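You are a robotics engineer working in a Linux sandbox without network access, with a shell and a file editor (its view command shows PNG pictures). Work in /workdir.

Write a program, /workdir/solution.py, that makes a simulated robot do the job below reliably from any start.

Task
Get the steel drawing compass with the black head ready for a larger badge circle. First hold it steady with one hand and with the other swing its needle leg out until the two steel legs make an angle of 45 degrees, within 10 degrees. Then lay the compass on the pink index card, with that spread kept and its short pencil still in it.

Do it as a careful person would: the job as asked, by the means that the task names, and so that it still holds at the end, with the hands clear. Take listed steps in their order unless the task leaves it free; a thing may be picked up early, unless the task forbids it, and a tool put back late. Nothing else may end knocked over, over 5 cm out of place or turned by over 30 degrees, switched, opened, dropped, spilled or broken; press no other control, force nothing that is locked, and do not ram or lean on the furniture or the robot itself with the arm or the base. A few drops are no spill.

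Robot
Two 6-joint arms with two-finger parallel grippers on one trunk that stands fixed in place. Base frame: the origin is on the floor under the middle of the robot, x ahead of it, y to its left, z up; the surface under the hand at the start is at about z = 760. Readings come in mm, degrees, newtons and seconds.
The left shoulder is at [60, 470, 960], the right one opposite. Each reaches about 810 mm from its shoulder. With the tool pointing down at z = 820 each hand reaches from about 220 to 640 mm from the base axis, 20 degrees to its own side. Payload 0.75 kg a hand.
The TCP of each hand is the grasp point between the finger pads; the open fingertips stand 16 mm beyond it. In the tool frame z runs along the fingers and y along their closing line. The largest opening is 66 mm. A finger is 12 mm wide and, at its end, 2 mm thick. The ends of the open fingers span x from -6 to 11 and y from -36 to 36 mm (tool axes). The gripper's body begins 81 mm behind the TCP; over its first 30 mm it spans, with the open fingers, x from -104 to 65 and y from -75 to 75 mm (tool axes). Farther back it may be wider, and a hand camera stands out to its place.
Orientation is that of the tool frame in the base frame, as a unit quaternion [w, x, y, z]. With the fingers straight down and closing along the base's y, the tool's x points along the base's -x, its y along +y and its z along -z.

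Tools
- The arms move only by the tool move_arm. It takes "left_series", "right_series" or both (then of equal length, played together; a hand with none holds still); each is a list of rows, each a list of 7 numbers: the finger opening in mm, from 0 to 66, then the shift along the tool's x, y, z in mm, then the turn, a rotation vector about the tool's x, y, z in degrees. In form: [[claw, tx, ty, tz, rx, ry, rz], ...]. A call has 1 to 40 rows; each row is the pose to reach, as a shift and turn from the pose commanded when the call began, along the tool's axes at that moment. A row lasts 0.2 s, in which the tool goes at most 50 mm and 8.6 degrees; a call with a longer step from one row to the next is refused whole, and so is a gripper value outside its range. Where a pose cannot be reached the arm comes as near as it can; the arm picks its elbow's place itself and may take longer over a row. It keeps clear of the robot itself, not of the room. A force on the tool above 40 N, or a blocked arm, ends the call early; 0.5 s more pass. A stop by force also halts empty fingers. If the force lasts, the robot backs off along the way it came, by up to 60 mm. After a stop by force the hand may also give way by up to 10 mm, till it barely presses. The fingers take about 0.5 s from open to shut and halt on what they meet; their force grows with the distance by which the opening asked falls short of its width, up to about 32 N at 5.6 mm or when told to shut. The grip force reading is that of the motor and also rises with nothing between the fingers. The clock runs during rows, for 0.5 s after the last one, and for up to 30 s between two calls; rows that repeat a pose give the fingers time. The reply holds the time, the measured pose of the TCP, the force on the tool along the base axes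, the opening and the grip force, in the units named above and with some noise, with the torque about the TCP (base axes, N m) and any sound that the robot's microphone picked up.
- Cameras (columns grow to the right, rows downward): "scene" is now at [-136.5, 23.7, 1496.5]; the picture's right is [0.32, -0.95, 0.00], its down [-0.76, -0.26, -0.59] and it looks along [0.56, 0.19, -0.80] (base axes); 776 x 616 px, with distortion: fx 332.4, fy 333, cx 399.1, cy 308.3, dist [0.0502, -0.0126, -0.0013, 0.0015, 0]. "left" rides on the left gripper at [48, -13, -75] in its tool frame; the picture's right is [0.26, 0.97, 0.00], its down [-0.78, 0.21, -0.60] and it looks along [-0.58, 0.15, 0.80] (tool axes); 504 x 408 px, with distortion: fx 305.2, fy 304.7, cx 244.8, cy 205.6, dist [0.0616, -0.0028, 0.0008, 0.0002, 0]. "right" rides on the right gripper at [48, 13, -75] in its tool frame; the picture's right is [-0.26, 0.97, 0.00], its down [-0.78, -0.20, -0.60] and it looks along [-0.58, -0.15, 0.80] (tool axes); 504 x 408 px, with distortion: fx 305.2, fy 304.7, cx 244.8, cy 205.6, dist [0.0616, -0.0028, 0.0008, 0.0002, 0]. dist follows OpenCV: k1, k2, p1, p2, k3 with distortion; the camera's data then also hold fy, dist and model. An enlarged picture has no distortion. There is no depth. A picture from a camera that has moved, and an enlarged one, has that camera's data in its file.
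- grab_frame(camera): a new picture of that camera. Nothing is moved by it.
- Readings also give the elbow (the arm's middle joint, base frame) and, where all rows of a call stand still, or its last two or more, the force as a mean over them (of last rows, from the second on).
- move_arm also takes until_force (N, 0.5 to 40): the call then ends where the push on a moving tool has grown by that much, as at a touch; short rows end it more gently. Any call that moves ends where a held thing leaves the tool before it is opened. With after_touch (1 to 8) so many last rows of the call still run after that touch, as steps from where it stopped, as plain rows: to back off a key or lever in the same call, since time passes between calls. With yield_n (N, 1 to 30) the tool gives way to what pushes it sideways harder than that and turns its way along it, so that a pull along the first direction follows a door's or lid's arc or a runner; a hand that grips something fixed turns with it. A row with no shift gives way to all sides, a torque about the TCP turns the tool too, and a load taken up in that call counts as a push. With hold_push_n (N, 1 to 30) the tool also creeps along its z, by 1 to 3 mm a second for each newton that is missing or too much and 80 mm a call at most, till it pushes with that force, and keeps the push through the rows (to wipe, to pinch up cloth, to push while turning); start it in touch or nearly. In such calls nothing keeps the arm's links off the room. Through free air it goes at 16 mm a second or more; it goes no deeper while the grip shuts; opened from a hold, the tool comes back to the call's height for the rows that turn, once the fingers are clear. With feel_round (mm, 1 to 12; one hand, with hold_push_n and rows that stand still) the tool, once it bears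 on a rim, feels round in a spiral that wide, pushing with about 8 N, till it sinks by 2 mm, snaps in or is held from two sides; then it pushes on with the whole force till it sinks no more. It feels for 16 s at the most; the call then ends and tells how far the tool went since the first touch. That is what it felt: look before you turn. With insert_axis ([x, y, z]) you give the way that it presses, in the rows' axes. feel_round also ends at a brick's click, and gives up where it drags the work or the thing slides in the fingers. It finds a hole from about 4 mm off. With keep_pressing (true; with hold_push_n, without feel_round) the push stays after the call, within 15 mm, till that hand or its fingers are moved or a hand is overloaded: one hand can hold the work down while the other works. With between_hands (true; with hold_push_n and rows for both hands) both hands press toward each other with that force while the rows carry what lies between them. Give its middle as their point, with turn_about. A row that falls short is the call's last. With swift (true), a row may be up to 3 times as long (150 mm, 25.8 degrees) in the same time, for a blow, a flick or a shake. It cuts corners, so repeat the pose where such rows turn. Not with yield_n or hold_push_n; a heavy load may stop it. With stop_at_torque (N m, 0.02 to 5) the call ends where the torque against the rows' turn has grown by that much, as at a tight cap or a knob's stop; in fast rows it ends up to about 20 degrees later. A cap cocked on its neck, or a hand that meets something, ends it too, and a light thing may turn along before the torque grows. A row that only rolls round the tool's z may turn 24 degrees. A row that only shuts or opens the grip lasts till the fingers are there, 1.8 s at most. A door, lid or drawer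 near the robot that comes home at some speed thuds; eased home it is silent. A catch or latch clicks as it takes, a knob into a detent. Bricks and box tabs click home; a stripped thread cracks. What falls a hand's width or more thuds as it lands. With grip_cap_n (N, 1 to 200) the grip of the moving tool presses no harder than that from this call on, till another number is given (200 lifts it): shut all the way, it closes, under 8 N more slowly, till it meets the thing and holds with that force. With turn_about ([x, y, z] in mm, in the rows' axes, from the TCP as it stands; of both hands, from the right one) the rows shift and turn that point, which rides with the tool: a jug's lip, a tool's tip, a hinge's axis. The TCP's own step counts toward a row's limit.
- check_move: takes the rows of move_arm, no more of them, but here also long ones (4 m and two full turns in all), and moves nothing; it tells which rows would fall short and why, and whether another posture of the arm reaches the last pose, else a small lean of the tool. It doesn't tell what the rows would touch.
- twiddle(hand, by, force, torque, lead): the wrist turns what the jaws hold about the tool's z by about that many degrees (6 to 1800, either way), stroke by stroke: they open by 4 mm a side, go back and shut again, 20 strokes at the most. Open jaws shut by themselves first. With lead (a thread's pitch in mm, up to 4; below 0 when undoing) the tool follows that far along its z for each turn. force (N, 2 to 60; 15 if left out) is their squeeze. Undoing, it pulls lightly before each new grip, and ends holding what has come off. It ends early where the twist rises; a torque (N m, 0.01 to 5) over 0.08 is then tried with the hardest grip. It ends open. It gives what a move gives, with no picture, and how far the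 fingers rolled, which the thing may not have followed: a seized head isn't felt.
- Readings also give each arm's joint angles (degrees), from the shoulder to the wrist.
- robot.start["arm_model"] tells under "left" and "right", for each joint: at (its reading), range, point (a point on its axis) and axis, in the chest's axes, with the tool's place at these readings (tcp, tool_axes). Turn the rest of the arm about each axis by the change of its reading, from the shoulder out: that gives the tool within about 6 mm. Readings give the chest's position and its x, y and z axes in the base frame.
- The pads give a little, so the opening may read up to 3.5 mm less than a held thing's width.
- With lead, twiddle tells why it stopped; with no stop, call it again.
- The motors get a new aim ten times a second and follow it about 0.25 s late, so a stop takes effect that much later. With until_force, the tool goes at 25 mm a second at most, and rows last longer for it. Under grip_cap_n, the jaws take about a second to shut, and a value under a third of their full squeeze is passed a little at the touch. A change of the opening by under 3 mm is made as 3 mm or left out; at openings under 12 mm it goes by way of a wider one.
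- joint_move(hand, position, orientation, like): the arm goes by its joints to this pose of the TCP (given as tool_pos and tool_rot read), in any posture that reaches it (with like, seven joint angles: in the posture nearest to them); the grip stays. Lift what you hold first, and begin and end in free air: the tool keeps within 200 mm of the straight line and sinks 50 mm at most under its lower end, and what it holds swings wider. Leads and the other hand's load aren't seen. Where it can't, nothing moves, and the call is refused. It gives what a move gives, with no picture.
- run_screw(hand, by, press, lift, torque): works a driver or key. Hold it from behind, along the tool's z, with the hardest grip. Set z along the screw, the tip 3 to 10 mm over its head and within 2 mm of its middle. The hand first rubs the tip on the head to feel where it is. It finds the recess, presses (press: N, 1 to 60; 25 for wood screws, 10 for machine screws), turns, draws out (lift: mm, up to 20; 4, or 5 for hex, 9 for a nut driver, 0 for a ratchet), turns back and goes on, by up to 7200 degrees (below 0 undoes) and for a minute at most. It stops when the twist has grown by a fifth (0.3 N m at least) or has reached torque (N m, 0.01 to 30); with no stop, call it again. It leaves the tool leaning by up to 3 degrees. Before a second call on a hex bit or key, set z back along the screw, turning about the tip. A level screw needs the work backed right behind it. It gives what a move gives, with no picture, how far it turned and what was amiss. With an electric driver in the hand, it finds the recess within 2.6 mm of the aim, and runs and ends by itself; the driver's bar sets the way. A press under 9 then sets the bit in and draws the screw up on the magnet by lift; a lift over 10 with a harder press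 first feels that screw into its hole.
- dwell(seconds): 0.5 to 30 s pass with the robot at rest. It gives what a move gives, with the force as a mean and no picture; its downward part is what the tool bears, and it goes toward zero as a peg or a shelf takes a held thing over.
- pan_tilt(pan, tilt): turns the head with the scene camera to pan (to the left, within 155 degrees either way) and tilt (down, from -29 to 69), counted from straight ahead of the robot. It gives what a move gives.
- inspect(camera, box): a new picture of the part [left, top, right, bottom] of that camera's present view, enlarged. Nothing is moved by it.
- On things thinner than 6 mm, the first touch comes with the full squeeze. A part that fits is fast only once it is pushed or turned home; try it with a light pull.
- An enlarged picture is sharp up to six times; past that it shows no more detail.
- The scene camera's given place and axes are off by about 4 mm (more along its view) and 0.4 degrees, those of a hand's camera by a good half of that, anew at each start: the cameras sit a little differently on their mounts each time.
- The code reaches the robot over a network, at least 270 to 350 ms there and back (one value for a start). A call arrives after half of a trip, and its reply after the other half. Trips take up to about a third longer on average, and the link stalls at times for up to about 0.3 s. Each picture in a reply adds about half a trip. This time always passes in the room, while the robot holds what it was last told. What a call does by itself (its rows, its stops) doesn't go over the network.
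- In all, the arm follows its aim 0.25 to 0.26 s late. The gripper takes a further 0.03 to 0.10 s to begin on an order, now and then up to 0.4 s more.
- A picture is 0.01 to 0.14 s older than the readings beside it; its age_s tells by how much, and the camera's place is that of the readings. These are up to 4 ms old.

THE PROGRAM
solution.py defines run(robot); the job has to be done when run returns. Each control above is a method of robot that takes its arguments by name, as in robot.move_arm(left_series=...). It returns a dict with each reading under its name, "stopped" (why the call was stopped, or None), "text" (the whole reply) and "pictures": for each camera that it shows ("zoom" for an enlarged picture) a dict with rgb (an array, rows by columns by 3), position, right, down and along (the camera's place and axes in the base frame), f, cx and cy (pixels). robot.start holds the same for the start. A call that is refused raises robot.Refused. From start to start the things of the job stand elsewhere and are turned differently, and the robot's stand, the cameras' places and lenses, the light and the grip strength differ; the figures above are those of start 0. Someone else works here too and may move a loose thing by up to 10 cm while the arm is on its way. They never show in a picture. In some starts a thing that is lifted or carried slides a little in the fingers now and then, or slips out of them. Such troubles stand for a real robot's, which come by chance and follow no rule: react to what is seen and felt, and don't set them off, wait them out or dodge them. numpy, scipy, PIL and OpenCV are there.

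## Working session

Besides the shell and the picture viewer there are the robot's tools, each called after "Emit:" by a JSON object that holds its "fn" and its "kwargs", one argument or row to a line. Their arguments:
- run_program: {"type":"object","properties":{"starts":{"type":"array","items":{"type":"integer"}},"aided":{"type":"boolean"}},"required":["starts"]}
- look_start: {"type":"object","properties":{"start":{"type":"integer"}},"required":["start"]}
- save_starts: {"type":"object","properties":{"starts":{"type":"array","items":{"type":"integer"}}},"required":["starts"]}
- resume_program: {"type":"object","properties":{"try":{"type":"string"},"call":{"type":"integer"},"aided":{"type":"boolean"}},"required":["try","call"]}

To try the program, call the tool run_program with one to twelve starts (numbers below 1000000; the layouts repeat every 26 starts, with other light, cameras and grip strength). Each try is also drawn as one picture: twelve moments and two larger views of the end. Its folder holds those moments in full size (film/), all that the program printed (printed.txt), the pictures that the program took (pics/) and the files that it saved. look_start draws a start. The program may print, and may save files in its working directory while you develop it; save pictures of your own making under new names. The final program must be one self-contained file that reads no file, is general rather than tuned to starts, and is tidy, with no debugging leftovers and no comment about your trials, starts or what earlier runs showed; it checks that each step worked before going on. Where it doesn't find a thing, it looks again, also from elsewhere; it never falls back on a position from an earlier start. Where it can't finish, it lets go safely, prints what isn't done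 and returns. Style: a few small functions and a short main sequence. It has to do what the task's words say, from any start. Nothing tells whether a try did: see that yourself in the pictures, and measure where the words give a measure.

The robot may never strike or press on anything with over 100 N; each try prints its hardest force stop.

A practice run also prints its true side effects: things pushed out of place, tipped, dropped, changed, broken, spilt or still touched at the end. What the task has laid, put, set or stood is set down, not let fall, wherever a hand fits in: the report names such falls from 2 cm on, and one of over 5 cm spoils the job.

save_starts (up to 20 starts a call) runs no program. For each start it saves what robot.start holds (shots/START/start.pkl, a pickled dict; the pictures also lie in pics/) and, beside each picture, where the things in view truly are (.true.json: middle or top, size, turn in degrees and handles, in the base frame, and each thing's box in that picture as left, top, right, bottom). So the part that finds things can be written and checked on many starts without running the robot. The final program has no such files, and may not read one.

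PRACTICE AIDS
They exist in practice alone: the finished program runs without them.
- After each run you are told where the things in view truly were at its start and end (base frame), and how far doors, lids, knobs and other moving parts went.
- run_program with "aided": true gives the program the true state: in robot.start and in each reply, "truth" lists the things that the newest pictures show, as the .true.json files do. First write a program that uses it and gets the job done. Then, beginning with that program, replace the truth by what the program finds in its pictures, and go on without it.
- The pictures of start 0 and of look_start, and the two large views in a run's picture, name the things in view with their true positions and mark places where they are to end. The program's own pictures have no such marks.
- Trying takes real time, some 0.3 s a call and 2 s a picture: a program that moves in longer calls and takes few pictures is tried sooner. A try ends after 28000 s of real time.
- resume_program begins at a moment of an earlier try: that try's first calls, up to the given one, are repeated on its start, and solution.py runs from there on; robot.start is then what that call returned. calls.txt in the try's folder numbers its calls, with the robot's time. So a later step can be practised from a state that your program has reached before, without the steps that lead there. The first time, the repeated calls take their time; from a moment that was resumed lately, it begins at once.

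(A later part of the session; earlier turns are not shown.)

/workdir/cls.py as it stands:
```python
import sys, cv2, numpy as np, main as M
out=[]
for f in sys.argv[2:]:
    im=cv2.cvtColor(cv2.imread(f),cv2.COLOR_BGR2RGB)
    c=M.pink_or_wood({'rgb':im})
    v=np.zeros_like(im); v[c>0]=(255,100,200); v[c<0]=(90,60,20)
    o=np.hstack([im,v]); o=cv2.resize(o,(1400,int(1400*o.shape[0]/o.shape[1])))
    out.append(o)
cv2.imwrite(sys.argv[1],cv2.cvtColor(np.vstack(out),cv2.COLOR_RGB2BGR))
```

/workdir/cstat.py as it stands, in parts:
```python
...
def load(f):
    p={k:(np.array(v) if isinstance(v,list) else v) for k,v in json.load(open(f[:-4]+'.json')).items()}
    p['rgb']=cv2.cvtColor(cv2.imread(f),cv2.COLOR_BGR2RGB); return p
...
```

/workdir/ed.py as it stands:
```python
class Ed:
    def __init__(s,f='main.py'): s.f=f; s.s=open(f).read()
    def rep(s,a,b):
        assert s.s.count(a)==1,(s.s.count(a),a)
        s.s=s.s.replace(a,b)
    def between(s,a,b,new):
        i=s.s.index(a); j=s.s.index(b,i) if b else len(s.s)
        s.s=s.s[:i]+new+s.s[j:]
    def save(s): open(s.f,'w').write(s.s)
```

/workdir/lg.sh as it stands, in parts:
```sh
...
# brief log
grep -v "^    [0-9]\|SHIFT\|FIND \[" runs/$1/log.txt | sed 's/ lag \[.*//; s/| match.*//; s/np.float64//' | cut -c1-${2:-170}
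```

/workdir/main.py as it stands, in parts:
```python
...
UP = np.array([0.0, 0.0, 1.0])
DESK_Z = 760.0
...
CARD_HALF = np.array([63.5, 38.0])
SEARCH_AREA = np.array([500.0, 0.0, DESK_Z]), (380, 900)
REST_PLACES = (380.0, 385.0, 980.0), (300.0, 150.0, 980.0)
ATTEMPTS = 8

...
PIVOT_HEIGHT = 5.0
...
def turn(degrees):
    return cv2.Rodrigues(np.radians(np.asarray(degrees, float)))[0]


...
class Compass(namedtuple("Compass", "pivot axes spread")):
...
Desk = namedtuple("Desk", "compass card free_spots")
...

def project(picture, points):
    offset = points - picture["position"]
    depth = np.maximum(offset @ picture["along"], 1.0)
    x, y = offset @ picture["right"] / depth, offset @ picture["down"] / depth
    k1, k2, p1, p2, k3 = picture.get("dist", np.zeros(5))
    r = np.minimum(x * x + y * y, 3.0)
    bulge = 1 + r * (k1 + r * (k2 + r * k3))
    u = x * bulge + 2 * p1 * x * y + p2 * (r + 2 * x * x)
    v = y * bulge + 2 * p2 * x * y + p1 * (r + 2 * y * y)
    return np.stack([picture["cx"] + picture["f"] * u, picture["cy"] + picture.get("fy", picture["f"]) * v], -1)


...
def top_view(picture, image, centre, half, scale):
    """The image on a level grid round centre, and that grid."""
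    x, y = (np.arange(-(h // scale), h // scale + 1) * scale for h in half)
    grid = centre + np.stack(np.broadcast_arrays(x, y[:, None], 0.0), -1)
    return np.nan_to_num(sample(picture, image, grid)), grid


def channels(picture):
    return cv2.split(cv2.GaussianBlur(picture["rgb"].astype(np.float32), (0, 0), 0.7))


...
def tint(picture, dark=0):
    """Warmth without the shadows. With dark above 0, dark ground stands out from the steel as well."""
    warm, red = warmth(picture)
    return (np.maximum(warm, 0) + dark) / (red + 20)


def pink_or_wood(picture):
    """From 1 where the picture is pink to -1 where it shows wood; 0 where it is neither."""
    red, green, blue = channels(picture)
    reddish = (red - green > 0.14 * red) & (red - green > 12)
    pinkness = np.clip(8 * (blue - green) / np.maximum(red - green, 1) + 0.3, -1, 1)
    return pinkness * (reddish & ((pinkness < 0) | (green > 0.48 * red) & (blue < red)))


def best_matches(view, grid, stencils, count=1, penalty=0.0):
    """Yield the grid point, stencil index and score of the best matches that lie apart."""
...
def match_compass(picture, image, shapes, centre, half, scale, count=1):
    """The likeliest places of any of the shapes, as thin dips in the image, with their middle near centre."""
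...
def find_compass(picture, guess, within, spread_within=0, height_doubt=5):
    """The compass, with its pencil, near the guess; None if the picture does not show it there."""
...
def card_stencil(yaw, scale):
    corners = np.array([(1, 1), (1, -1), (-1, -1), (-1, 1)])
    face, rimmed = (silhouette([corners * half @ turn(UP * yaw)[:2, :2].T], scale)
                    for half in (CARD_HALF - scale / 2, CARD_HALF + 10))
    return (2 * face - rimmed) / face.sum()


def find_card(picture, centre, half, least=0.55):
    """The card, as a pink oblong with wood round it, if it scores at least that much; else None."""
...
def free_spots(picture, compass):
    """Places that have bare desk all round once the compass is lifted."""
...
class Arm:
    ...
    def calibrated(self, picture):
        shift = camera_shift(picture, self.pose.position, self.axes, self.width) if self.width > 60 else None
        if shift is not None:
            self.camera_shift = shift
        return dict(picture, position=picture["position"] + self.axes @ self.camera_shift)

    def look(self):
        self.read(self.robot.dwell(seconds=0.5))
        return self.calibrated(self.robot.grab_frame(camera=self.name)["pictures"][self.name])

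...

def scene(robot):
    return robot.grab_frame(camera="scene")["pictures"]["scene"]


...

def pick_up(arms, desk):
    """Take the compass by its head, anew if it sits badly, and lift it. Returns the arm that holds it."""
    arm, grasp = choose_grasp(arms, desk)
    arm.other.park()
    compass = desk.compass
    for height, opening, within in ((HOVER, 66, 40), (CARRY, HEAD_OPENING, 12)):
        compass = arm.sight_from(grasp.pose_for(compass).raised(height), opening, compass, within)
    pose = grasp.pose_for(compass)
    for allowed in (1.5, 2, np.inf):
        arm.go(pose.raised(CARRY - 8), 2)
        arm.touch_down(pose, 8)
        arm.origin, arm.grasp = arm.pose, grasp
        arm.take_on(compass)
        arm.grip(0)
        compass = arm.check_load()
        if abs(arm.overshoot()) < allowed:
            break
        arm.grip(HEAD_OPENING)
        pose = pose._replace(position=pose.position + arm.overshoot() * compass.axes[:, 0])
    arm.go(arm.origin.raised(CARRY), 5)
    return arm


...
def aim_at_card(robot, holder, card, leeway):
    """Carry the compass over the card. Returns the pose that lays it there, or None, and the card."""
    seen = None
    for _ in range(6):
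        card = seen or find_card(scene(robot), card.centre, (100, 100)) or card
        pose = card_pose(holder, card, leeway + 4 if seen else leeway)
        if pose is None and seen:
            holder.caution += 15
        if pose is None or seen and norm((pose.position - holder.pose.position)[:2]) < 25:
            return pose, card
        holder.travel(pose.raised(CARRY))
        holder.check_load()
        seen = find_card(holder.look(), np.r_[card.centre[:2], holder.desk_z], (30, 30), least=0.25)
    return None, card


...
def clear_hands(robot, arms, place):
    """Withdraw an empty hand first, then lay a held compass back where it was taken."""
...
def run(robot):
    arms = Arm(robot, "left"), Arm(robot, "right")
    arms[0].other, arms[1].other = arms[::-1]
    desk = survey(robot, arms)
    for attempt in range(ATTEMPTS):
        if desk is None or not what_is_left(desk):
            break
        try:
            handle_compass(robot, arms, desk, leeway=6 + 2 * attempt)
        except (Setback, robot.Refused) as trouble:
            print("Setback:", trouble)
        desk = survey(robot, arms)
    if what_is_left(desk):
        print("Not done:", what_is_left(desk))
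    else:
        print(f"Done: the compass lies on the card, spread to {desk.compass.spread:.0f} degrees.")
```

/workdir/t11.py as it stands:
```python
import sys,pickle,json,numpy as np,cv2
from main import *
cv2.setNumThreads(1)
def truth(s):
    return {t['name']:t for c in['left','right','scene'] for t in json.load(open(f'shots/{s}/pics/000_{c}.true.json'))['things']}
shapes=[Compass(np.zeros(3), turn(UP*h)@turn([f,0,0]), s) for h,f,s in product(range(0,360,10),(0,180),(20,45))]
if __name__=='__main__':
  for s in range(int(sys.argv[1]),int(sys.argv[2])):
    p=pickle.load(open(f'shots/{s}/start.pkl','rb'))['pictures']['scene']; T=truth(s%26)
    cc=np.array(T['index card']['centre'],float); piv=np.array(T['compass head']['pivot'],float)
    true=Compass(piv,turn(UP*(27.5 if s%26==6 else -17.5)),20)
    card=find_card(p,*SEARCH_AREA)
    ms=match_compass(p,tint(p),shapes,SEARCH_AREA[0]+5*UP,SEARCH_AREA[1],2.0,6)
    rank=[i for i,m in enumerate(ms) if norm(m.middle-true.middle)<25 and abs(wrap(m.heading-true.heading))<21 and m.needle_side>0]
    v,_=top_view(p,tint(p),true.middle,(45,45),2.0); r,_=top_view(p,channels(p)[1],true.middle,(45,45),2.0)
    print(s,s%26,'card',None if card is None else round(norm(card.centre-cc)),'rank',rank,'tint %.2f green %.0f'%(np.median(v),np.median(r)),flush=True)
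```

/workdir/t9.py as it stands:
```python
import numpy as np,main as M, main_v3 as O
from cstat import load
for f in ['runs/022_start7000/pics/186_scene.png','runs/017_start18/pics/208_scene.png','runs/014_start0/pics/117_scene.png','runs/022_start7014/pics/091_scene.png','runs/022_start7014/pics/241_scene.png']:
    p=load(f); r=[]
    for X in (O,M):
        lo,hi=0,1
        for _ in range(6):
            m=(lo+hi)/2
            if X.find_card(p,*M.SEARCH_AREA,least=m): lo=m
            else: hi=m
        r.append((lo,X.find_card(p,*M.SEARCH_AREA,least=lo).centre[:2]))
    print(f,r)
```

```bash
cd /workdir && cat > e4.py <<'EOF'
from ed import Ed
e=Ed()
e.between('def pink_or_wood','def best_matches','''def pink_or_wood(picture):
    """From 1 where the picture is pink to -1 where it shows wood; 0 where it is neither."""
    red, green, blue = channels(picture)
    redness = red - green
    pinkness = np.clip(8 * (blue - green) / np.maximum(redness, 1) + 0.4, -1, 1)
    pink = (pinkness > 0) & (redness > 0.07 * red) & (redness < 0.52 * red) & (blue < red + 4)
    wood = (pinkness < 0) & (redness > 0.14 * red)
    return pinkness * ((pink | wood) & (redness > 12))


''')
e.rep('least=0.55','least=0.5')
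e.save()
EOF
python e4.py; cat > t13.py <<'EOF'
import pickle
from t11 import *
import main
for s in (list(range(20000,20080))+list(range(26)))[int(sys.argv[1])::2]:
    p=pickle.load(open(f'shots/{s}/start.pkl','rb'))['pictures']['scene']; T=truth(s%26)
    cc=np.array(T['index card']['centre'],float); col=pink_or_wood(p)
    view,grid=top_view(p,col,SEARCH_AREA[0],np.add(SEARCH_AREA[1],90),3.0)
    ms=list(best_matches(view,grid,(card_stencil(y,3.0) for y in range(0,180,10)),8))
    rival=max([m[2] for m in ms if norm(m[0]-cc)>110]+[0])
    c=find_card(p,*SEARCH_AREA)
    pink=c and (top_view(p,col,c.centre,(90,90),1.0)[0].clip(0)*card_stencil(c.yaw,1.0).clip(0)).sum()
    print(s,'off',c and round(norm(c.centre-cc)),'yaw',c and round((c.yaw-T['index card']['yaw']+90)%180-90),'score %.2f pink %.2f rival %.2f'%(ms[0][2],pink or 0,rival),flush=True)
EOF
python t13.py 0 > /tmp/a.txt & cd /workdir; python t13.py 1 > /tmp/b.txt; wait; cat /tmp/a.txt /tmp/b.txt | awk '$3=="None" || $3>12 || $5>4 || $5<-4 || $9<0.8 || $11>0.75'; cat /tmp/a.txt /tmp/b.txt | wc -l; python t9.py | cut -c1-150
```

```text
20000 off 13 yaw -1 score 1.28 pink 0.97 rival 0.38
20004 off 15 yaw 0 score 1.24 pink 0.99 rival 0.29
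20016 off 4 yaw 0 score 1.25 pink 0.99 rival 0.86
20022 off 14 yaw 0 score 1.35 pink 0.98 rival 0.28
20026 off 6 yaw -2 score 1.10 pink 0.98 rival 0.88
20030 off 15 yaw 0 score 1.32 pink 0.97 rival 0.25
20056 off 15 yaw 0 score 1.26 pink 0.99 rival 0.71
20078 off 15 yaw -1 score 1.27 pink 0.91 rival 0.25
20019 off 14 yaw 0 score 1.36 pink 0.98 rival 0.26
1 off 3 yaw 1 score 1.08 pink 0.79 rival 0.25
5 off 16 yaw 0 score 1.22 pink 0.99 rival 0.33
15 off 13 yaw 0 score 1.33 pink 0.98 rival 0.23
106
runs/022_start7000/pics/186_scene.png [(0.921875, array([694., 432.])), (0.765625, array([694., 432.]))]
runs/017_start18/pics/208_scene.png [(0.84375, array([ 337., -103.])), (0.6875, array([ 337., -103.]))]
runs/014_start0/pics/117_scene.png [(0.828125, array([ 372., -115.])), (0.703125, array([ 372., -115.]))]
runs/022_start7014/pics/091_scene.png [(0.8125, array([536., 586.])), (0.5, array([555., 562.]))]
runs/022_start7014/pics/241_scene.png [(0.90625, array([532., 544.])), (0.609375, array([ 376., -106.]))]
```

```bash
cd /workdir && python cls.py /tmp/c1.png shots/20026/pics/000_scene.png shots/20016/pics/000_scene.png
```

```text
(no output)
```

View /tmp/c1.png

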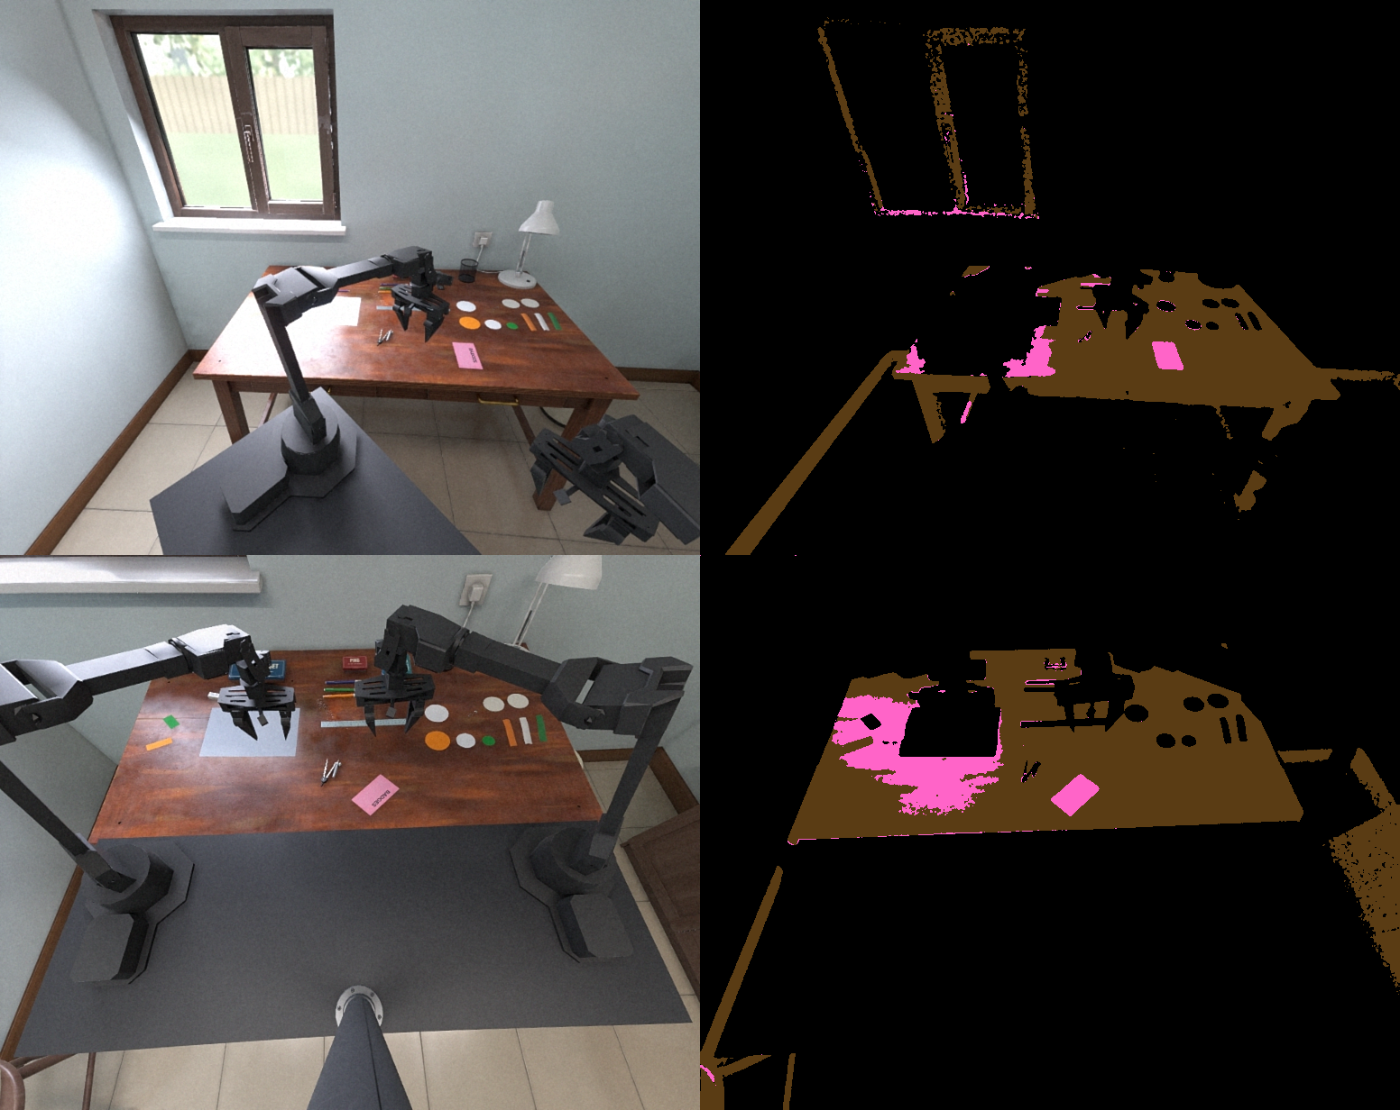

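```bash
cd /workdir && cat > e5.py <<'EOF'
from ed import Ed
e=Ed()
e.rep('''SEARCH_AREA = np.array([500.0, 0.0, DESK_Z]), (380, 900)
''','''SEARCH_AREA = np.array([500.0, 0.0, DESK_Z]), (380, 900)
NEAR = (100, 100)  # how far someone may move a loose thing
''')
e.rep('''def project(picture, points):''','''def take_picture(robot, camera):
    return robot.grab_frame(camera=camera)["pictures"][camera]


def project(picture, points):''')
e.rep('self.calibrated(self.robot.grab_frame(camera=self.name)["pictures"][self.name])','self.calibrated(take_picture(self.robot, self.name))')
e.between('def scene(robot):','def pick_up','''def spot_compass(robot, camera, picture, card):
    """Search the picture for the compass, on the card and all over, and confirm it in an enlarged one."""
    shapes = [Compass(np.zeros(3), turn(UP * heading) @ turn([flip, 0, 0]), spread)
              for heading, flip, spread in product(range(0, 360, 10), (0, 180), (20, 45))]
    size, height_doubt = (np.array([130, 104]), 1) if camera == "scene" else (np.array([200, 160]), 10)
    for centre, half, count in ((card.centre, (50, 50), 1), (*SEARCH_AREA, 6)):
        for guess in match_compass(picture, tint(picture), shapes, centre + PIVOT_HEIGHT * UP, half, 2.0, count):
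            corner = np.clip(project(picture, guess.middle) - size / 2, 0, picture["rgb"].shape[1::-1] - size)
            zoom = robot.inspect(camera=camera, box=np.r_[corner, corner + size].astype(int).tolist())
            compass = find_compass(zoom["pictures"]["zoom"], guess, 10, 16, height_doubt)
            if compass:
                return compass
    return None


def viewpoints(robot, arms):
    """Yield a camera for each new view of the desk: with the hands and the head elsewhere, then from the hands."""
    pan, tilt = robot.start["head pan, tilt"]
    for aside, place in product((0, 30, -30), REST_PLACES):
        clear_hands(robot, arms, place)
        robot.pan_tilt(pan=pan + aside, tilt=tilt)
        yield "scene"
    for place, arm in product(REST_PLACES[::-1], arms):
        clear_hands(robot, arms, place)
        yield arm.name


def survey(robot, arms, last_card=None):
    """Clear the hands and find the card and the compass; None if no view shows them."""
    card = None
    for camera in viewpoints(robot, arms):
        picture = take_picture(robot, camera)
        card = last_card and find_card(picture, last_card.centre, NEAR) or find_card(picture, *SEARCH_AREA) or card
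        compass = card and spot_compass(robot, camera, picture, card)
        if compass:
            return Desk(compass, card, free_spots(picture, compass))
    return None


''')
e.rep('find_card(scene(robot), card.centre, (100, 100))','find_card(take_picture(robot, "scene"), card.centre, NEAR)')
e.rep('''        desk = survey(robot, arms)
    if what''','''        desk = survey(robot, arms, desk.card)
    if what''')
e.save()
EOF
python e5.py; awk 'length>120' main.py; cat main.py dbg.py > solution.py; cat >> solution.py <<'EOF'
_sc=spot_compass
def spot_compass(robot,camera,*a): return None if camera=='scene' else _sc(robot,camera,*a)
ATTEMPTS=3
EOF
python -c "import solution"; rm -f log.txt
```

```text
(no output)
```

Emit:
{"fn": "run_program", "kwargs": {
  "starts": [20028,20016]
}}

```text
start 20028: the program ran to its end; ended at 465 s after 285 calls; force stops 0; side effects: none; picture: runs/028_start20028/film.png
truly, at the start (base frame, mm): drawing compass middle [462.0, 57.0, 765.0], turned -90.0 degrees; compass needle leg middle [469.0, 77.0, 764.0], turned to 23.6 degrees (shut 6.0, open 90.0); index card middle [316.0, 15.0, 761.0], turned -44.0 degrees; compass head middle [430.0, 80.0, 765.0], turned to 11.8 degrees (shut 0.0, open 48.0); short pencil middle [474.0, 44.0, 766.0], turned -15.0 degrees; compass clamp nut middle [488.0, 31.0, 766.0], turned to 0.0 degrees (shut 0.0, open 180.0); left table drawer middle [456.0, 310.0, 665.0], slid to 0.0 (shut 0.0, open 300.0); drawing sheet middle [638.0, 318.0, 760.0], its own corners [[537.0, 469.0, 760.0], [529.0, 172.0, 760.0], [739.0, 167.0, 760.0], [747.0, 464.0, 760.0]], 100% lying open
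truly, at the end (base frame, mm): drawing compass middle [320.0, 14.0, 767.0], turned 35.0 degrees; compass needle leg middle [287.0, -3.0, 766.0], turned to 46.7 degrees (shut 6.0, open 90.0); index card middle [316.0, 15.0, 761.0], turned -44.0 degrees; medium paper disc middle [570.0, -375.0, 760.0], its own corners [[543.0, -362.0, 760.0], [557.0, -403.0, 760.0], [597.0, -388.0, 760.0], [583.0, -348.0, 760.0]], 100% lying open; small paper disc middle [565.0, -447.0, 760.0], its own corners [[545.0, -445.0, 760.0], [563.0, -467.0, 760.0], [585.0, -449.0, 760.0], [567.0, -427.0, 760.0]], 100% lying open; large paper disc middle [575.0, -285.0, 760.0], its own corners [[547.0, -257.0, 760.0], [547.0, -313.0, 760.0], [603.0, -313.0, 760.0], [604.0, -257.0, 760.0]], 100% lying open; left table drawer middle [456.0, 310.0, 665.0], slid to 0.0 (shut 0.0, open 300.0); right table drawer middle [456.0, -310.0, 665.0], slid to 0.0 (shut 0.0, open 300.0); ribbon middle [595.0, -523.0, 761.0], its own corners [[537.0, -510.0, 760.0], [539.0, -531.0, 760.0], [652.0, -534.0, 760.0], [650.0, -513.0, 760.0]], 100% lying open; drawing sheet middle [638.0, 318.0, 760.0], its own corners [[537.0, 469.0, 760.0], [529.0, 172.0, 760.0], [739.0, 167.0, 760.0], [747.0, 464.0, 760.0]], 100% lying open; ribbon middle [600.0, -575.0, 761.0], its own corners [[544.0, -559.0, 760.0], [545.0, -580.0, 760.0], [656.0, -591.0, 760.0], [656.0, -569.0, 760.0]], 100% lying open; safety pin middle [685.0, -420.0, 761.0], turned -55.0 degrees; large paper disc middle [695.0, -300.0, 760.0], its own corners [[662.0, -277.0, 760.0], [672.0, -332.0, 760.0], [727.0, -323.0, 760.0], [718.0, -267.0, 760.0]], 100% lying open; ribbon middle [606.0, -627.0, 761.0], its own corners [[551.0, -607.0, 760.0], [550.0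, -628.0, 761.0], [661.0, -646.0, 760.0], [662.0, -625.0, 760.0]], 100% lying open; short pencil middle [323.0, 32.0, 768.0], turned 111.0 degrees; compass head middle [319.0, -26.0, 768.0], turned to 23.4 degrees (shut 0.0, open 48.0)
truly, parts that move: compass needle leg turns from 6 (shut) to 90 (open) degrees: 23.6 at the start, 23.6 to 46.8 on the way, 46.7 at the end; compass head turns from 0 (shut) to 48 (open) degrees: 11.8 at the start, 11.8 to 23.4 on the way, 23.4 at the end; compass clamp nut turns from 0 (shut) to 180 (open) degrees: 0 at the start, 0 to 0 on the way, 0 at the end; left table drawer slides from 0 (shut) to 300 (open) mm: 0 at the start, 0 to 0 on the way, 0 at the end; right table drawer slides from 0 (shut) to 300 (open) mm: 0 at the start, 0 to 0 on the way, 0 at the end; silver safety pin point turns from 0 (shut) to 28 (open) degrees: 0 at the start, 0 to 0 on the way, 0 at the end
Not done: the compass with its pencil and the card were not both found

start 20016: the program ran to its end; ended at 259 s after 159 calls; force stops 0; side effects: none; picture: runs/028_start20016/film.png
truly, at the start (base frame, mm): drawing compass middle [412.0, 57.0, 765.0], turned -90.0 degrees; compass needle leg middle [419.0, 77.0, 764.0], turned to 23.6 degrees (shut 6.0, open 90.0); index card middle [327.0, -71.0, 761.0], turned 134.0 degrees; compass head middle [380.0, 80.0, 765.0], turned to 11.8 degrees (shut 0.0, open 48.0); short pencil middle [424.0, 44.0, 766.0], turned -15.0 degrees; compass clamp nut middle [438.0, 31.0, 766.0], turned to 0.0 degrees (shut 0.0, open 180.0); drawing sheet middle [588.0, 318.0, 760.0], its own corners [[487.0, 469.0, 760.0], [479.0, 172.0, 760.0], [689.0, 167.0, 760.0], [697.0, 464.0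, 760.0]], 100% lying open; large paper disc middle [525.0, -285.0, 760.0], its own corners [[497.0, -257.0, 760.0], [497.0, -313.0, 760.0], [553.0, -313.0, 760.0], [554.0, -257.0, 760.0]], 100% lying open; steel ruler middle [611.0, -66.0, 760.0], turned -90.0 degrees; medium paper disc middle [520.0, -375.0, 760.0], its own corners [[493.0, -362.0, 760.0], [507.0, -402.0, 760.0], [547.0, -388.0, 760.0], [533.0, -348.0, 760.0]], 100% lying open; long pencil middle [735.0, 300.0, 764.0], turned -86.0 degrees; large paper disc middle [645.0, -300.0, 760.0], its own corners [[612.0, -277.0, 760.0], [622.0, -332.0, 760.0], [677.0, -323.0, 760.0], [668.0, -267.0, 760.0]], 100% lying open; sketch pen middle [737.0, 21.0, 765.0], turned 2.0 degrees
truly, at the end (base frame, mm): drawing compass middle [321.0, -79.0, 767.0], turned -138.0 degrees; compass needle leg middle [351.0, -60.0, 766.0], turned to 45.1 degrees (shut 6.0, open 90.0); index card middle [327.0, -71.0, 761.0], turned 134.0 degrees; compass clamp nut middle [319.0, -116.0, 768.0], turned to 0.0 degrees (shut 0.0, open 180.0); short pencil middle [319.0, -97.0, 768.0], turned -63.0 degrees; compass head middle [317.0, -40.0, 768.0], turned to 22.5 degrees (shut 0.0, open 48.0); large paper disc middle [525.0, -285.0, 760.0], its own corners [[497.0, -257.0, 760.0], [497.0, -313.0, 760.0], [553.0, -313.0, 760.0], [554.0, -257.0, 760.0]], 100% lying open; medium paper disc middle [520.0, -375.0, 760.0], its own corners [[493.0, -362.0, 760.0], [507.0, -402.0, 760.0], [547.0, -388.0, 760.0], [533.0, -348.0, 760.0]], 100% lying open; steel ruler middle [611.0, -66.0, 760.0], turned -90.0 degrees; drawing sheet middle [588.0, 318.0, 760.0], its own corners [[487.0, 469.0, 760.0], [479.0, 172.0, 760.0], [689.0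, 167.0, 760.0], [697.0, 464.0, 760.0]], 100% lying open; small paper disc middle [515.0, -447.0, 760.0], its own corners [[495.0, -445.0, 760.0], [513.0, -467.0, 760.0], [535.0, -449.0, 760.0], [517.0, -427.0, 760.0]], 100% lying open; large paper disc middle [645.0, -300.0, 760.0], its own corners [[612.0, -277.0, 760.0], [622.0, -332.0, 760.0], [677.0, -323.0, 760.0], [668.0, -267.0, 760.0]], 100% lying open
truly, parts that move: compass needle leg turns from 6 (shut) to 90 (open) degrees: 23.6 at the start, 23.6 to 45.1 on the way, 45.1 at the end; compass head turns from 0 (shut) to 48 (open) degrees: 11.8 at the start, 11.8 to 22.5 on the way, 22.5 at the end; compass clamp nut turns from 0 (shut) to 180 (open) degrees: 0 at the start, 0 to 0 on the way, 0 at the end; glue stick knob turns from 0 (shut) to 180 (open) degrees: -0 at the start, -0 to -0 on the way, -0 at the end
Done: the compass lies on the card, spread to 41 degrees.
```

```bash
cd /workdir && grep "== [^c]\|SETBACK\|relay\|LEFT\|FIND\|CARD" runs/028_start20028/log.txt | sed 's/np.float64//; s/Card(centre=array//; s/ up .* s / s /' | cut -c1-95 | awk '/FIND NONE/{n++;next} {if(n)print "  (" n " none)"; n=0; print}' | grep -v "CARD.*scene" | head -70; ls runs/028_start20028/pics | grep "left.png\|right.png" | tail -4
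```

```text
== survey call 0 t 0
  CARD 037_left ([306.,  24., 760.]), yaw=(135.5))
  (1 none)
  FIND [ 10.   -6.8 -15.1] guess piv [418.1  92.2 765. ] h -20.0 s 20.0
  LEFT the legs stand at 22 degrees overhang 143.3
== pick_up call 39 t 68.2
  FIND [ 9.5  8.2 11.2] guess piv [428.1  85.4 749.9] h -17.6 s 21.7
  FIND [ 1.5 -0.5 -0.1] guess piv [437.6  93.6 761.2] h -16.3 s 20.1
  FIND [ 2.9 -0.2  1.2] guess piv [440.6  96.8 760.8] h -15.2 s 20.2
  FIND [ 0.2 -5.5  0.6] guess piv [444.1  99.4 761.8] h -17.3 s 20.4
== swing_leg call 74 t 122.0
  FIND [ 4.2 -4.2 -3.8] guess piv [ 349.9 -124.5  790.1] h -44.9 s 20.6
  relay_pose left [374.1 -90.  778.1] yaw -30.7 lean 30.0
== put_down call 78 t 127.1
== survey call 99 t 151.7
  CARD 136_left ([306.,  24., 760.]), yaw=(135.5))
  (1 none)
  FIND [  4.3 -12.3 -10.4] guess piv [369.3 -97.9 765. ] h -30.0 s 20.0
  LEFT the legs stand at 22 degrees overhang 167.0
== pick_up call 138 t 221.4
  FIND [ 9.8 -7.  10.7] guess piv [ 373.5 -110.2  754.6] h -29.0 s 22.3
  FIND [-0.1  0.6  0.2] guess piv [ 383.3 -117.2  765.3] h -31.8 s 20.3
  FIND [1.1 0.9 0.2] guess piv [ 383.1 -116.9  765.4] h -31.5 s 20.4
== swing_leg call 162 t 260.1
  FIND [ 0.2 -0.3 -0.4] guess piv [350.  -50.2 796.7] h 39.9 s 20.6
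== sweep call 165 t 265.0
  FIND [-0.7  7.1  2.8] guess piv [350.2 -50.4 796.3] h 40.9 s 20.5
  FIND [1.1 0.  0.3] guess piv [349.5 -43.3 799.2] h 41.9 s 20.5
  FIND [ 0.   0.1 -0.2] guess piv [350.2 -50.5 796.3] h 41.1 s 20.5
  FIND [-0.1 -0.   0.2] guess piv [350.2 -50.4 796.2] h 41.2 s 30.0
  FIND [ 0.  -0.   0.1] guess piv [350.1 -50.4 796.5] h 41.2 s 45.1
== aim_at_card call 191 t 304.9
  FIND [-0.6  2.2 -0.9] guess piv [324.3 -18.9 795.8] h 119.1 s 44.9
  CARD 199_right ([317. ,  11. , 760.7]), yaw=(135.5))
== put_down call 199 t 321.9
== survey call 213 t 338.1
  CARD 250_left ([306.,  24., 760.]), yaw=(135.5))
  (7 none)
  CARD 258_right None
  CARD 258_right None
  (7 none)
  CARD 270_left None
  CARD 270_left None
  (7 none)
  CARD 278_right None
  CARD 278_right None
  (7 none)
  LEFT none
  LEFT none
283_left.png
291_right.png
304_left.png
313_right.png
```

```bash
cd /workdir && python - <<'EOF'
import cv2,numpy as np
d='runs/028_start20028/pics/'
ims=[cv2.imread(d+f) for f in ('283_left.png','291_right.png')]
cv2.imwrite('/tmp/c1.png',np.hstack(ims))
EOF
grep "SEAT\|TOUCH" runs/028_start20028/log.txt | head -8 | cut -c1-120
```

```text
  TOUCH left [429.7  95.7 770.4] yaw -15.7 lean 30.0 err [0.5 0.9 3.4]
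  SEAT u 9.5 v 12.8 y 1.0 w 30.0 twist -0.4 pitch -2.2 roll 3.7 s 20.2
  SEAT u 12.4 v 11.6 y 0.4 w 15.2 twist 2.1 pitch -2.0 roll 3.7 s 20.4
  TOUCH left [432.1  95.  770.4] yaw -15.7 lean 30.0 err [ 0.2 -0.2  3.3]
  SEAT u 10.2 v 11.8 y -4.8 w 30.2 twist 1.7 pitch -1.4 roll 3.9 s 20.4
  SEAT u 11.8 v 11.1 y 0.5 w 15.2 twist -0.8 pitch -1.3 roll 4.1 s 20.6
  SEAT u 17.8 v 14.8 y 0.5 w 14.5 twist -3.1 pitch 3.5 roll 4.4 s 20.8
  TOUCH left [374.1 -90.  778.1] yaw -30.7 lean 30.0 err [ 0.3 -3.9 -6.2]
```

View /tmp/c1.png

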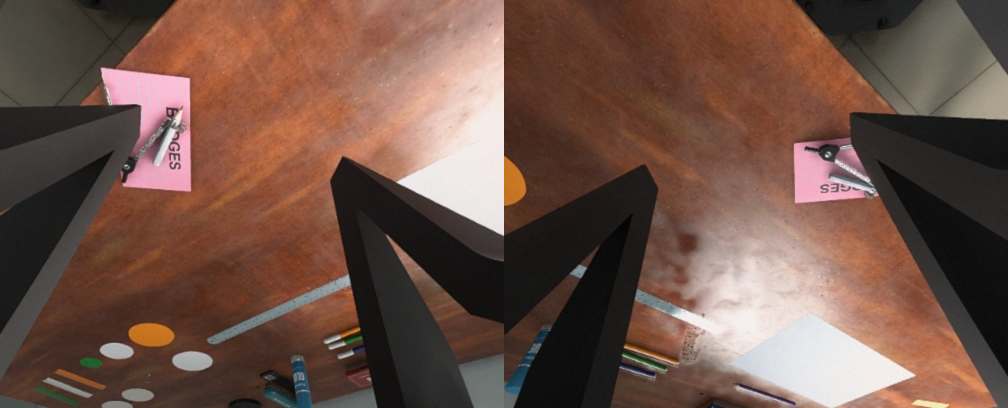

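```bash
cd /workdir && cp main.py main_v5.py && cp main.py solution.py && python -c "import solution" && awk 'length>120' solution.py; grep -n "open(\|pickle\|truth\|start [0-9]" solution.py; sed -n '/^def swing_leg/,$p' solution.py; python -c "print([(s,s%26) for s in (31001,31006,31009,31012,31013,31016,31019,31022,31024,31026,31027,31030)])"
```

```text
def swing_leg(holder):
    """Hold the compass still between the arms and bring its needle leg to the wanted spread."""
    pose = meeting_pose(holder, holder.grasp, holder.carried())
    if pose is None or holder.grasp.lean != HOLD_LEAN:
        return
    holder.travel(pose)
    for _ in range(3):
        compass = holder.check_load(spread_within=12)
        has_slid = abs(holder.overshoot()) > 4
        if compass.is_spread(5) or has_slid:
            break
        sweep(holder, holder.other, compass)
    holder.other.park()


def aim_at_card(robot, holder, card, leeway):
    """Carry the compass over the card. Returns the pose that lays it there, or None, and the card."""
    seen = None
    for _ in range(6):
        card = seen or find_card(take_picture(robot, "scene"), card.centre, NEAR) or card
        pose = card_pose(holder, card, leeway + 4 if seen else leeway)
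        if pose is None and seen:
            holder.caution += 15
        if pose is None or seen and norm((pose.position - holder.pose.position)[:2]) < 25:
            return pose, card
        holder.travel(pose.raised(CARRY))
        holder.check_load()
        seen = find_card(holder.look(), np.r_[card.centre[:2], holder.desk_z], (30, 30), least=0.25)
    return None, card


def put_down(holder, pose):
    holder.travel(pose.raised(CARRY), 2)
    holder.touch_down(pose, 14)
    holder.grip(HEAD_OPENING)
    holder.load = None
    holder.rise(CARRY)


def clear_hands(robot, arms, place):
    """Withdraw an empty hand first, then lay a held compass back where it was taken."""
    for arm in sorted(arms, key=Arm.holds):
        try:
            if arm.holds():
                put_down(arm, arm.origin)
            elif arm.opening < HEAD_OPENING:
                arm.grip(HEAD_OPENING)
            arm.park(place)
        except (Setback, robot.Refused) as trouble:
            print("While clearing the hands:", trouble)


def what_is_left(desk):
    if desk is None:
        return "the compass with its pencil and the card were not both found"
    if not desk.compass.is_spread(8):
        return f"the legs stand at {desk.compass.spread:.0f} degrees"
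    if desk.compass.overhang(desk.card) > 12:
        return "the compass does not lie on the card"
    return None


def handle_compass(robot, arms, desk, leeway):
    """One hold of the compass: take it, swing its leg, and lay it on the card or where a new hold can go on."""
    holder, pose, card = pick_up(arms, desk), None, desk.card
    held_square = abs(holder.grasp.twist) < 8
    if held_square and not holder.load.is_spread(6):
        swing_leg(holder)
    if held_square and holder.load.is_spread(6):
        pose, card = aim_at_card(robot, holder, card, leeway)
    put_down(holder, pose or relay_pose(holder, desk, card))


def run(robot):
    arms = Arm(robot, "left"), Arm(robot, "right")
    arms[0].other, arms[1].other = arms[::-1]
    desk = survey(robot, arms)
    for attempt in range(ATTEMPTS):
        if desk is None or not what_is_left(desk):
            break
        try:
            handle_compass(robot, arms, desk, leeway=6 + 2 * attempt)
        except (Setback, robot.Refused) as trouble:
            print("Setback:", trouble)
        desk = survey(robot, arms, desk.card)
    if what_is_left(desk):
        print("Not done:", what_is_left(desk))
    else:
        print(f"Done: the compass lies on the card, spread to {desk.compass.spread:.0f} degrees.")
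[(31001, 9), (31006, 14), (31009, 17), (31012, 20), (31013, 21), (31016, 24), (31019, 1), (31022, 4), (31024, 6), (31026, 8), (31027, 9), (31030, 12)]
```

Emit:
{"fn": "run_program", "kwargs": {
  "starts": [31001,31006,31009,31012,31013,31016,31019,31022,31024,31026,31028,31030]
}}

```text
start 31001: the program ran to its end; ended at 155 s after 112 calls; force stops 0; side effects: none; picture: runs/029_start31001/film.png
truly, at the start (base frame, mm): drawing compass middle [462.0, 57.0, 765.0], turned -90.0 degrees; compass needle leg middle [469.0, 77.0, 764.0], turned to 23.6 degrees (shut 6.0, open 90.0); index card middle [389.0, -128.0, 761.0], turned 145.0 degrees; compass head middle [430.0, 80.0, 765.0], turned to 11.8 degrees (shut 0.0, open 48.0); short pencil middle [474.0, 44.0, 766.0], turned -15.0 degrees; left table drawer middle [456.0, 310.0, 665.0], slid to 0.0 (shut 0.0, open 300.0); compass clamp nut middle [488.0, 31.0, 766.0], turned to 0.0 degrees (shut 0.0, open 180.0); large paper disc middle [575.0, -285.0, 760.0], its own corners [[547.0, -257.0, 760.0], [547.0, -313.0, 760.0], [603.0, -313.0, 760.0], [604.0, -256.0, 760.0]], 100% lying open; drawing sheet middle [638.0, 318.0, 760.0], its own corners [[537.0, 469.0, 760.0], [529.0, 172.0, 760.0], [739.0, 167.0, 760.0], [747.0, 464.0, 760.0]], 100% lying open; right table drawer middle [456.0, -310.0, 665.0], slid to 0.0 (shut 0.0, open 300.0); medium paper disc middle [570.0, -375.0, 760.0], its own corners [[543.0, -362.0, 760.0], [557.0, -402.0, 760.0], [597.0, -388.0, 760.0], [583.0, -348.0, 760.0]], 100% lying open; steel ruler middle [661.0, -66.0, 760.0], turned -90.0 degrees; small paper disc middle [565.0, -447.0, 760.0], its own corners [[546.0, -445.0, 760.0],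 [563.0, -467.0, 760.0], [585.0, -449.0, 760.0], [567.0, -427.0, 760.0]], 100% lying open; large paper disc middle [695.0, -300.0, 760.0], its own corners [[662.0, -277.0, 760.0], [672.0, -332.0, 760.0], [728.0, -323.0, 760.0], [718.0, -267.0, 760.0]], 100% lying open; long pencil middle [785.0, 300.0, 764.0], turned -86.0 degrees; paper offcut middle [590.0, 600.0, 760.0], its own corners [[563.0, 629.0, 760.0], [595.0, 561.0, 760.0], [617.0, 571.0, 760.0], [585.0, 639.0, 760.0]], 100% lying open
truly, at the end (base frame, mm): drawing compass middle [385.0, -134.0, 767.0], turned -130.0 degrees; compass needle leg middle [412.0, -110.0, 766.0], turned to 45.7 degrees (shut 6.0, open 90.0); index card middle [389.0, -127.0, 761.0], turned 145.0 degrees; medium paper disc middle [570.0, -375.0, 760.0], its own corners [[543.0, -362.0, 760.0], [557.0, -402.0, 760.0], [597.0, -388.0, 760.0], [583.0, -348.0, 760.0]], 100% lying open; small paper disc middle [565.0, -447.0, 760.0], its own corners [[546.0, -445.0, 760.0], [563.0, -467.0, 760.0], [585.0, -449.0, 760.0], [567.0, -427.0, 760.0]], 100% lying open; compass clamp nut middle [389.0, -170.0, 768.0], turned to 0.0 degrees (shut 0.0, open 180.0); large paper disc middle [575.0, -285.0, 760.0], its own corners [[547.0, -257.0, 760.0], [547.0, -313.0, 760.0], [603.0, -313.0, 760.0], [604.0, -256.0, 760.0]], 100% lying open; short pencil middle [386.0, -152.0, 768.0], turned -54.0 degrees; right table drawer middle [456.0, -310.0, 665.0], slid to 0.0 (shut 0.0, open 300.0); left table drawer middle [456.0, 310.0, 665.0], slid to 0.0 (shut 0.0, open 300.0); ribbon middle [595.0, -523.0, 761.0], its own corners [[538.0, -510.0, 760.0], [539.0, -531.0, 760.0], [652.0, -534.0, 760.0], [650.0, -513.0, 760.0]], 100% lying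 open; drawing sheet middle [638.0, 318.0, 760.0], its own corners [[537.0, 469.0, 760.0], [529.0, 172.0, 760.0], [739.0, 167.0, 760.0], [747.0, 464.0, 760.0]], 100% lying open; compass head middle [375.0, -95.0, 768.0], turned to 22.8 degrees (shut 0.0, open 48.0); ribbon middle [600.0, -575.0, 761.0], its own corners [[544.0, -559.0, 760.0], [545.0, -580.0, 760.0], [656.0, -591.0, 760.0], [656.0, -569.0, 760.0]], 100% lying open; paper offcut middle [590.0, 600.0, 760.0], its own corners [[563.0, 629.0, 760.0], [595.0, 561.0, 760.0], [617.0, 571.0, 760.0], [585.0, 639.0, 760.0]], 100% lying open; safety pin middle [685.0, -420.0, 761.0], turned -55.0 degrees
truly, parts that move: compass needle leg turns from 6 (shut) to 90 (open) degrees: 23.6 at the start, 23.6 to 46 on the way, 45.7 at the end; compass head turns from 0 (shut) to 48 (open) degrees: 11.8 at the start, 11.8 to 23 on the way, 22.8 at the end; left table drawer slides from 0 (shut) to 300 (open) mm: 0 at the start, 0 to 0 on the way, 0 at the end; compass clamp nut turns from 0 (shut) to 180 (open) degrees: 0 at the start, 0 to 0 on the way, 0 at the end; right table drawer slides from 0 (shut) to 300 (open) mm: 0 at the start, 0 to 0 on the way, 0 at the end
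Done: the compass lies on the card, spread to 44 degrees.

start 31006: the program ran to its end; ended at 134 s after 89 calls; force stops 0; side effects: none; picture: runs/029_start31006/film.png
truly, at the start (base frame, mm): drawing compass middle [412.0, 57.0, 765.0], turned -90.0 degrees; compass needle leg middle [419.0, 77.0, 764.0], turned to 23.6 degrees (shut 6.0, open 90.0); index card middle [454.0, -85.0, 761.0], turned -105.0 degrees; compass clamp nut middle [438.0, 31.0, 766.0], turned to 0.0 degrees (shut 0.0, open 180.0); compass head middle [380.0, 80.0, 765.0], turned to 11.8 degrees (shut 0.0, open 48.0); short pencil middle [424.0, 44.0, 766.0], turned -15.0 degrees; large paper disc middle [525.0, -285.0, 760.0], its own corners [[497.0, -257.0, 760.0], [497.0, -313.0, 760.0], [553.0, -313.0, 760.0], [554.0, -256.0, 760.0]], 100% lying open; steel ruler middle [611.0, -66.0, 760.0], turned -90.0 degrees; drawing sheet middle [588.0, 318.0, 760.0], its own corners [[487.0, 469.0, 760.0], [479.0, 172.0, 760.0], [689.0, 167.0, 760.0], [697.0, 464.0, 760.0]], 100% lying open; medium paper disc middle [520.0, -375.0, 760.0], its own corners [[493.0, -362.0, 760.0], [507.0, -402.0, 760.0], [547.0, -388.0, 760.0], [533.0, -348.0, 760.0]], 100% lying open; large paper disc middle [645.0, -300.0, 760.0], its own corners [[612.0, -277.0, 760.0], [622.0, -332.0, 760.0], [678.0, -323.0, 760.0], [668.0, -267.0, 760.0]], 100% lying open; glue cap middle [770.0, -130.0, 838.0], turned -90.0 degrees; pen cap middle [740.0, -35.0, 765.0], turned 2.0 degrees; glue stick middle [770.0, -130.0, 803.0], turned -90.0 degrees; small paper disc middle [515.0, -447.0, 760.0], its own corners [[496.0, -445.0, 760.0], [513.0, -467.0, 760.0], [535.0, -449.0, 760.0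], [517.0, -427.0, 760.0]], 100% lying open; sketch pen middle [737.0, 21.0, 765.0], turned 2.0 degrees
truly, at the end (base frame, mm): drawing compass middle [431.0, -82.0, 767.0], turned -173.0 degrees; compass needle leg middle [467.0, -83.0, 766.0], turned to 46.4 degrees (shut 6.0, open 90.0); index card middle [453.0, -84.0, 761.0], turned -105.0 degrees; medium paper disc middle [520.0, -375.0, 760.0], its own corners [[493.0, -362.0, 760.0], [507.0, -402.0, 760.0], [547.0, -388.0, 760.0], [533.0, -348.0, 760.0]], 100% lying open; small paper disc middle [515.0, -447.0, 760.0], its own corners [[496.0, -445.0, 760.0], [513.0, -467.0, 760.0], [535.0, -449.0, 760.0], [517.0, -427.0, 760.0]], 100% lying open; large paper disc middle [525.0, -285.0, 760.0], its own corners [[497.0, -257.0, 760.0], [497.0, -313.0, 760.0], [553.0, -313.0, 760.0], [554.0, -256.0, 760.0]], 100% lying open; ribbon middle [545.0, -523.0, 761.0], its own corners [[488.0, -510.0, 760.0], [489.0, -531.0, 760.0], [602.0, -534.0, 760.0], [600.0, -513.0, 760.0]], 100% lying open; drawing sheet middle [588.0, 318.0, 760.0], its own corners [[487.0, 469.0, 760.0], [479.0, 172.0, 760.0], [689.0, 167.0, 760.0], [697.0, 464.0, 760.0]], 100% lying open; ribbon middle [550.0, -575.0, 761.0], its own corners [[494.0, -559.0, 760.0], [495.0, -580.0, 760.0], [606.0, -591.0, 760.0], [606.0, -569.0, 760.0]], 100% lying open; safety pin middle [635.0, -420.0, 761.0], turned -55.0 degrees; paper offcut middle [540.0, 600.0, 760.0], its own corners [[513.0, 629.0, 760.0], [545.0, 561.0, 760.0], [567.0, 571.0, 760.0], [535.0, 639.0, 760.0]], 100% lying open; compass clamp nut middle [409.0, -111.0, 768.0], turned to 0.0 degrees (shut 0.0, open 180.0); large paper disc middle [645.0, -300.0, 760.0], its own corners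 [[612.0, -277.0, 760.0], [622.0, -332.0, 760.0], [678.0, -323.0, 760.0], [668.0, -267.0, 760.0]], 100% lying open; short pencil middle [419.0, -96.0, 768.0], turned -98.0 degrees; ribbon middle [556.0, -627.0, 761.0], its own corners [[501.0, -607.0, 760.0], [500.0, -628.0, 761.0], [611.0, -645.0, 760.0], [612.0, -625.0, 760.0]], 100% lying open; round badge card middle [675.0, -500.0, 761.0], turned -90.0 degrees
truly, parts that move: compass needle leg turns from 6 (shut) to 90 (open) degrees: 23.6 at the start, 23.6 to 46.4 on the way, 46.4 at the end; compass clamp nut turns from 0 (shut) to 180 (open) degrees: 0 at the start, 0 to 0 on the way, 0 at the end; compass head turns from 0 (shut) to 48 (open) degrees: 11.8 at the start, 11.8 to 23.2 on the way, 23.2 at the end; glue stick knob turns from 0 (shut) to 180 (open) degrees: -0 at the start, -0 to -0 on the way, -0 at the end
Done: the compass lies on the card, spread to 43 degrees.

start 31009: the program ran to its end; ended at 242 s after 151 calls; force stops 0; side effects: none; picture: runs/029_start31009/film.png
truly, at the start (base frame, mm): drawing compass middle [412.0, 157.0, 765.0], turned -90.0 degrees; compass needle leg middle [419.0, 177.0, 764.0], turned to 23.6 degrees (shut 6.0, open 90.0); index card middle [261.0, -37.0, 761.0], turned 129.0 degrees; compass head middle [380.0, 180.0, 765.0], turned to 11.8 degrees (shut 0.0, open 48.0); short pencil middle [424.0, 144.0, 766.0], turned -15.0 degrees; drawing sheet middle [588.0, 418.0, 760.0], its own corners [[487.0, 569.0, 760.0], [479.0, 272.0, 760.0], [689.0, 267.0, 760.0], [697.0, 564.0, 760.0]], 100% lying open; large paper disc middle [525.0, -185.0, 760.0], its own corners [[497.0, -157.0, 760.0], [497.0, -213.0,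 760.0], [553.0, -213.0, 760.0], [554.0, -157.0, 760.0]], 100% lying open; steel ruler middle [611.0, 34.0, 760.0], turned -90.0 degrees; long pencil middle [735.0, 400.0, 764.0], turned -86.0 degrees; medium paper disc middle [520.0, -275.0, 760.0], its own corners [[493.0, -262.0, 760.0], [507.0, -302.0, 760.0], [547.0, -288.0, 760.0], [533.0, -248.0, 760.0]], 100% lying open; paper offcut middle [540.0, 700.0, 760.0], its own corners [[513.0, 729.0, 760.0], [545.0, 661.0, 760.0], [567.0, 671.0, 760.0], [535.0, 739.0, 760.0]], 100% lying open; eraser middle [745.0, 560.0, 766.0], turned -104.0 degrees; paper offcut middle [635.0, 685.0, 760.0], its own corners [[647.0, 715.0, 760.0], [603.0, 678.0, 760.0], [623.0, 654.0, 760.0], [667.0, 692.0, 760.0]], 100% lying open; sketch pen middle [737.0, 121.0, 765.0], turned 2.0 degrees; large paper disc middle [645.0, -200.0, 760.0], its own corners [[612.0, -177.0, 760.0], [622.0, -232.0, 760.0], [677.0, -223.0, 760.0], [668.0, -167.0, 760.0]], 100% lying open
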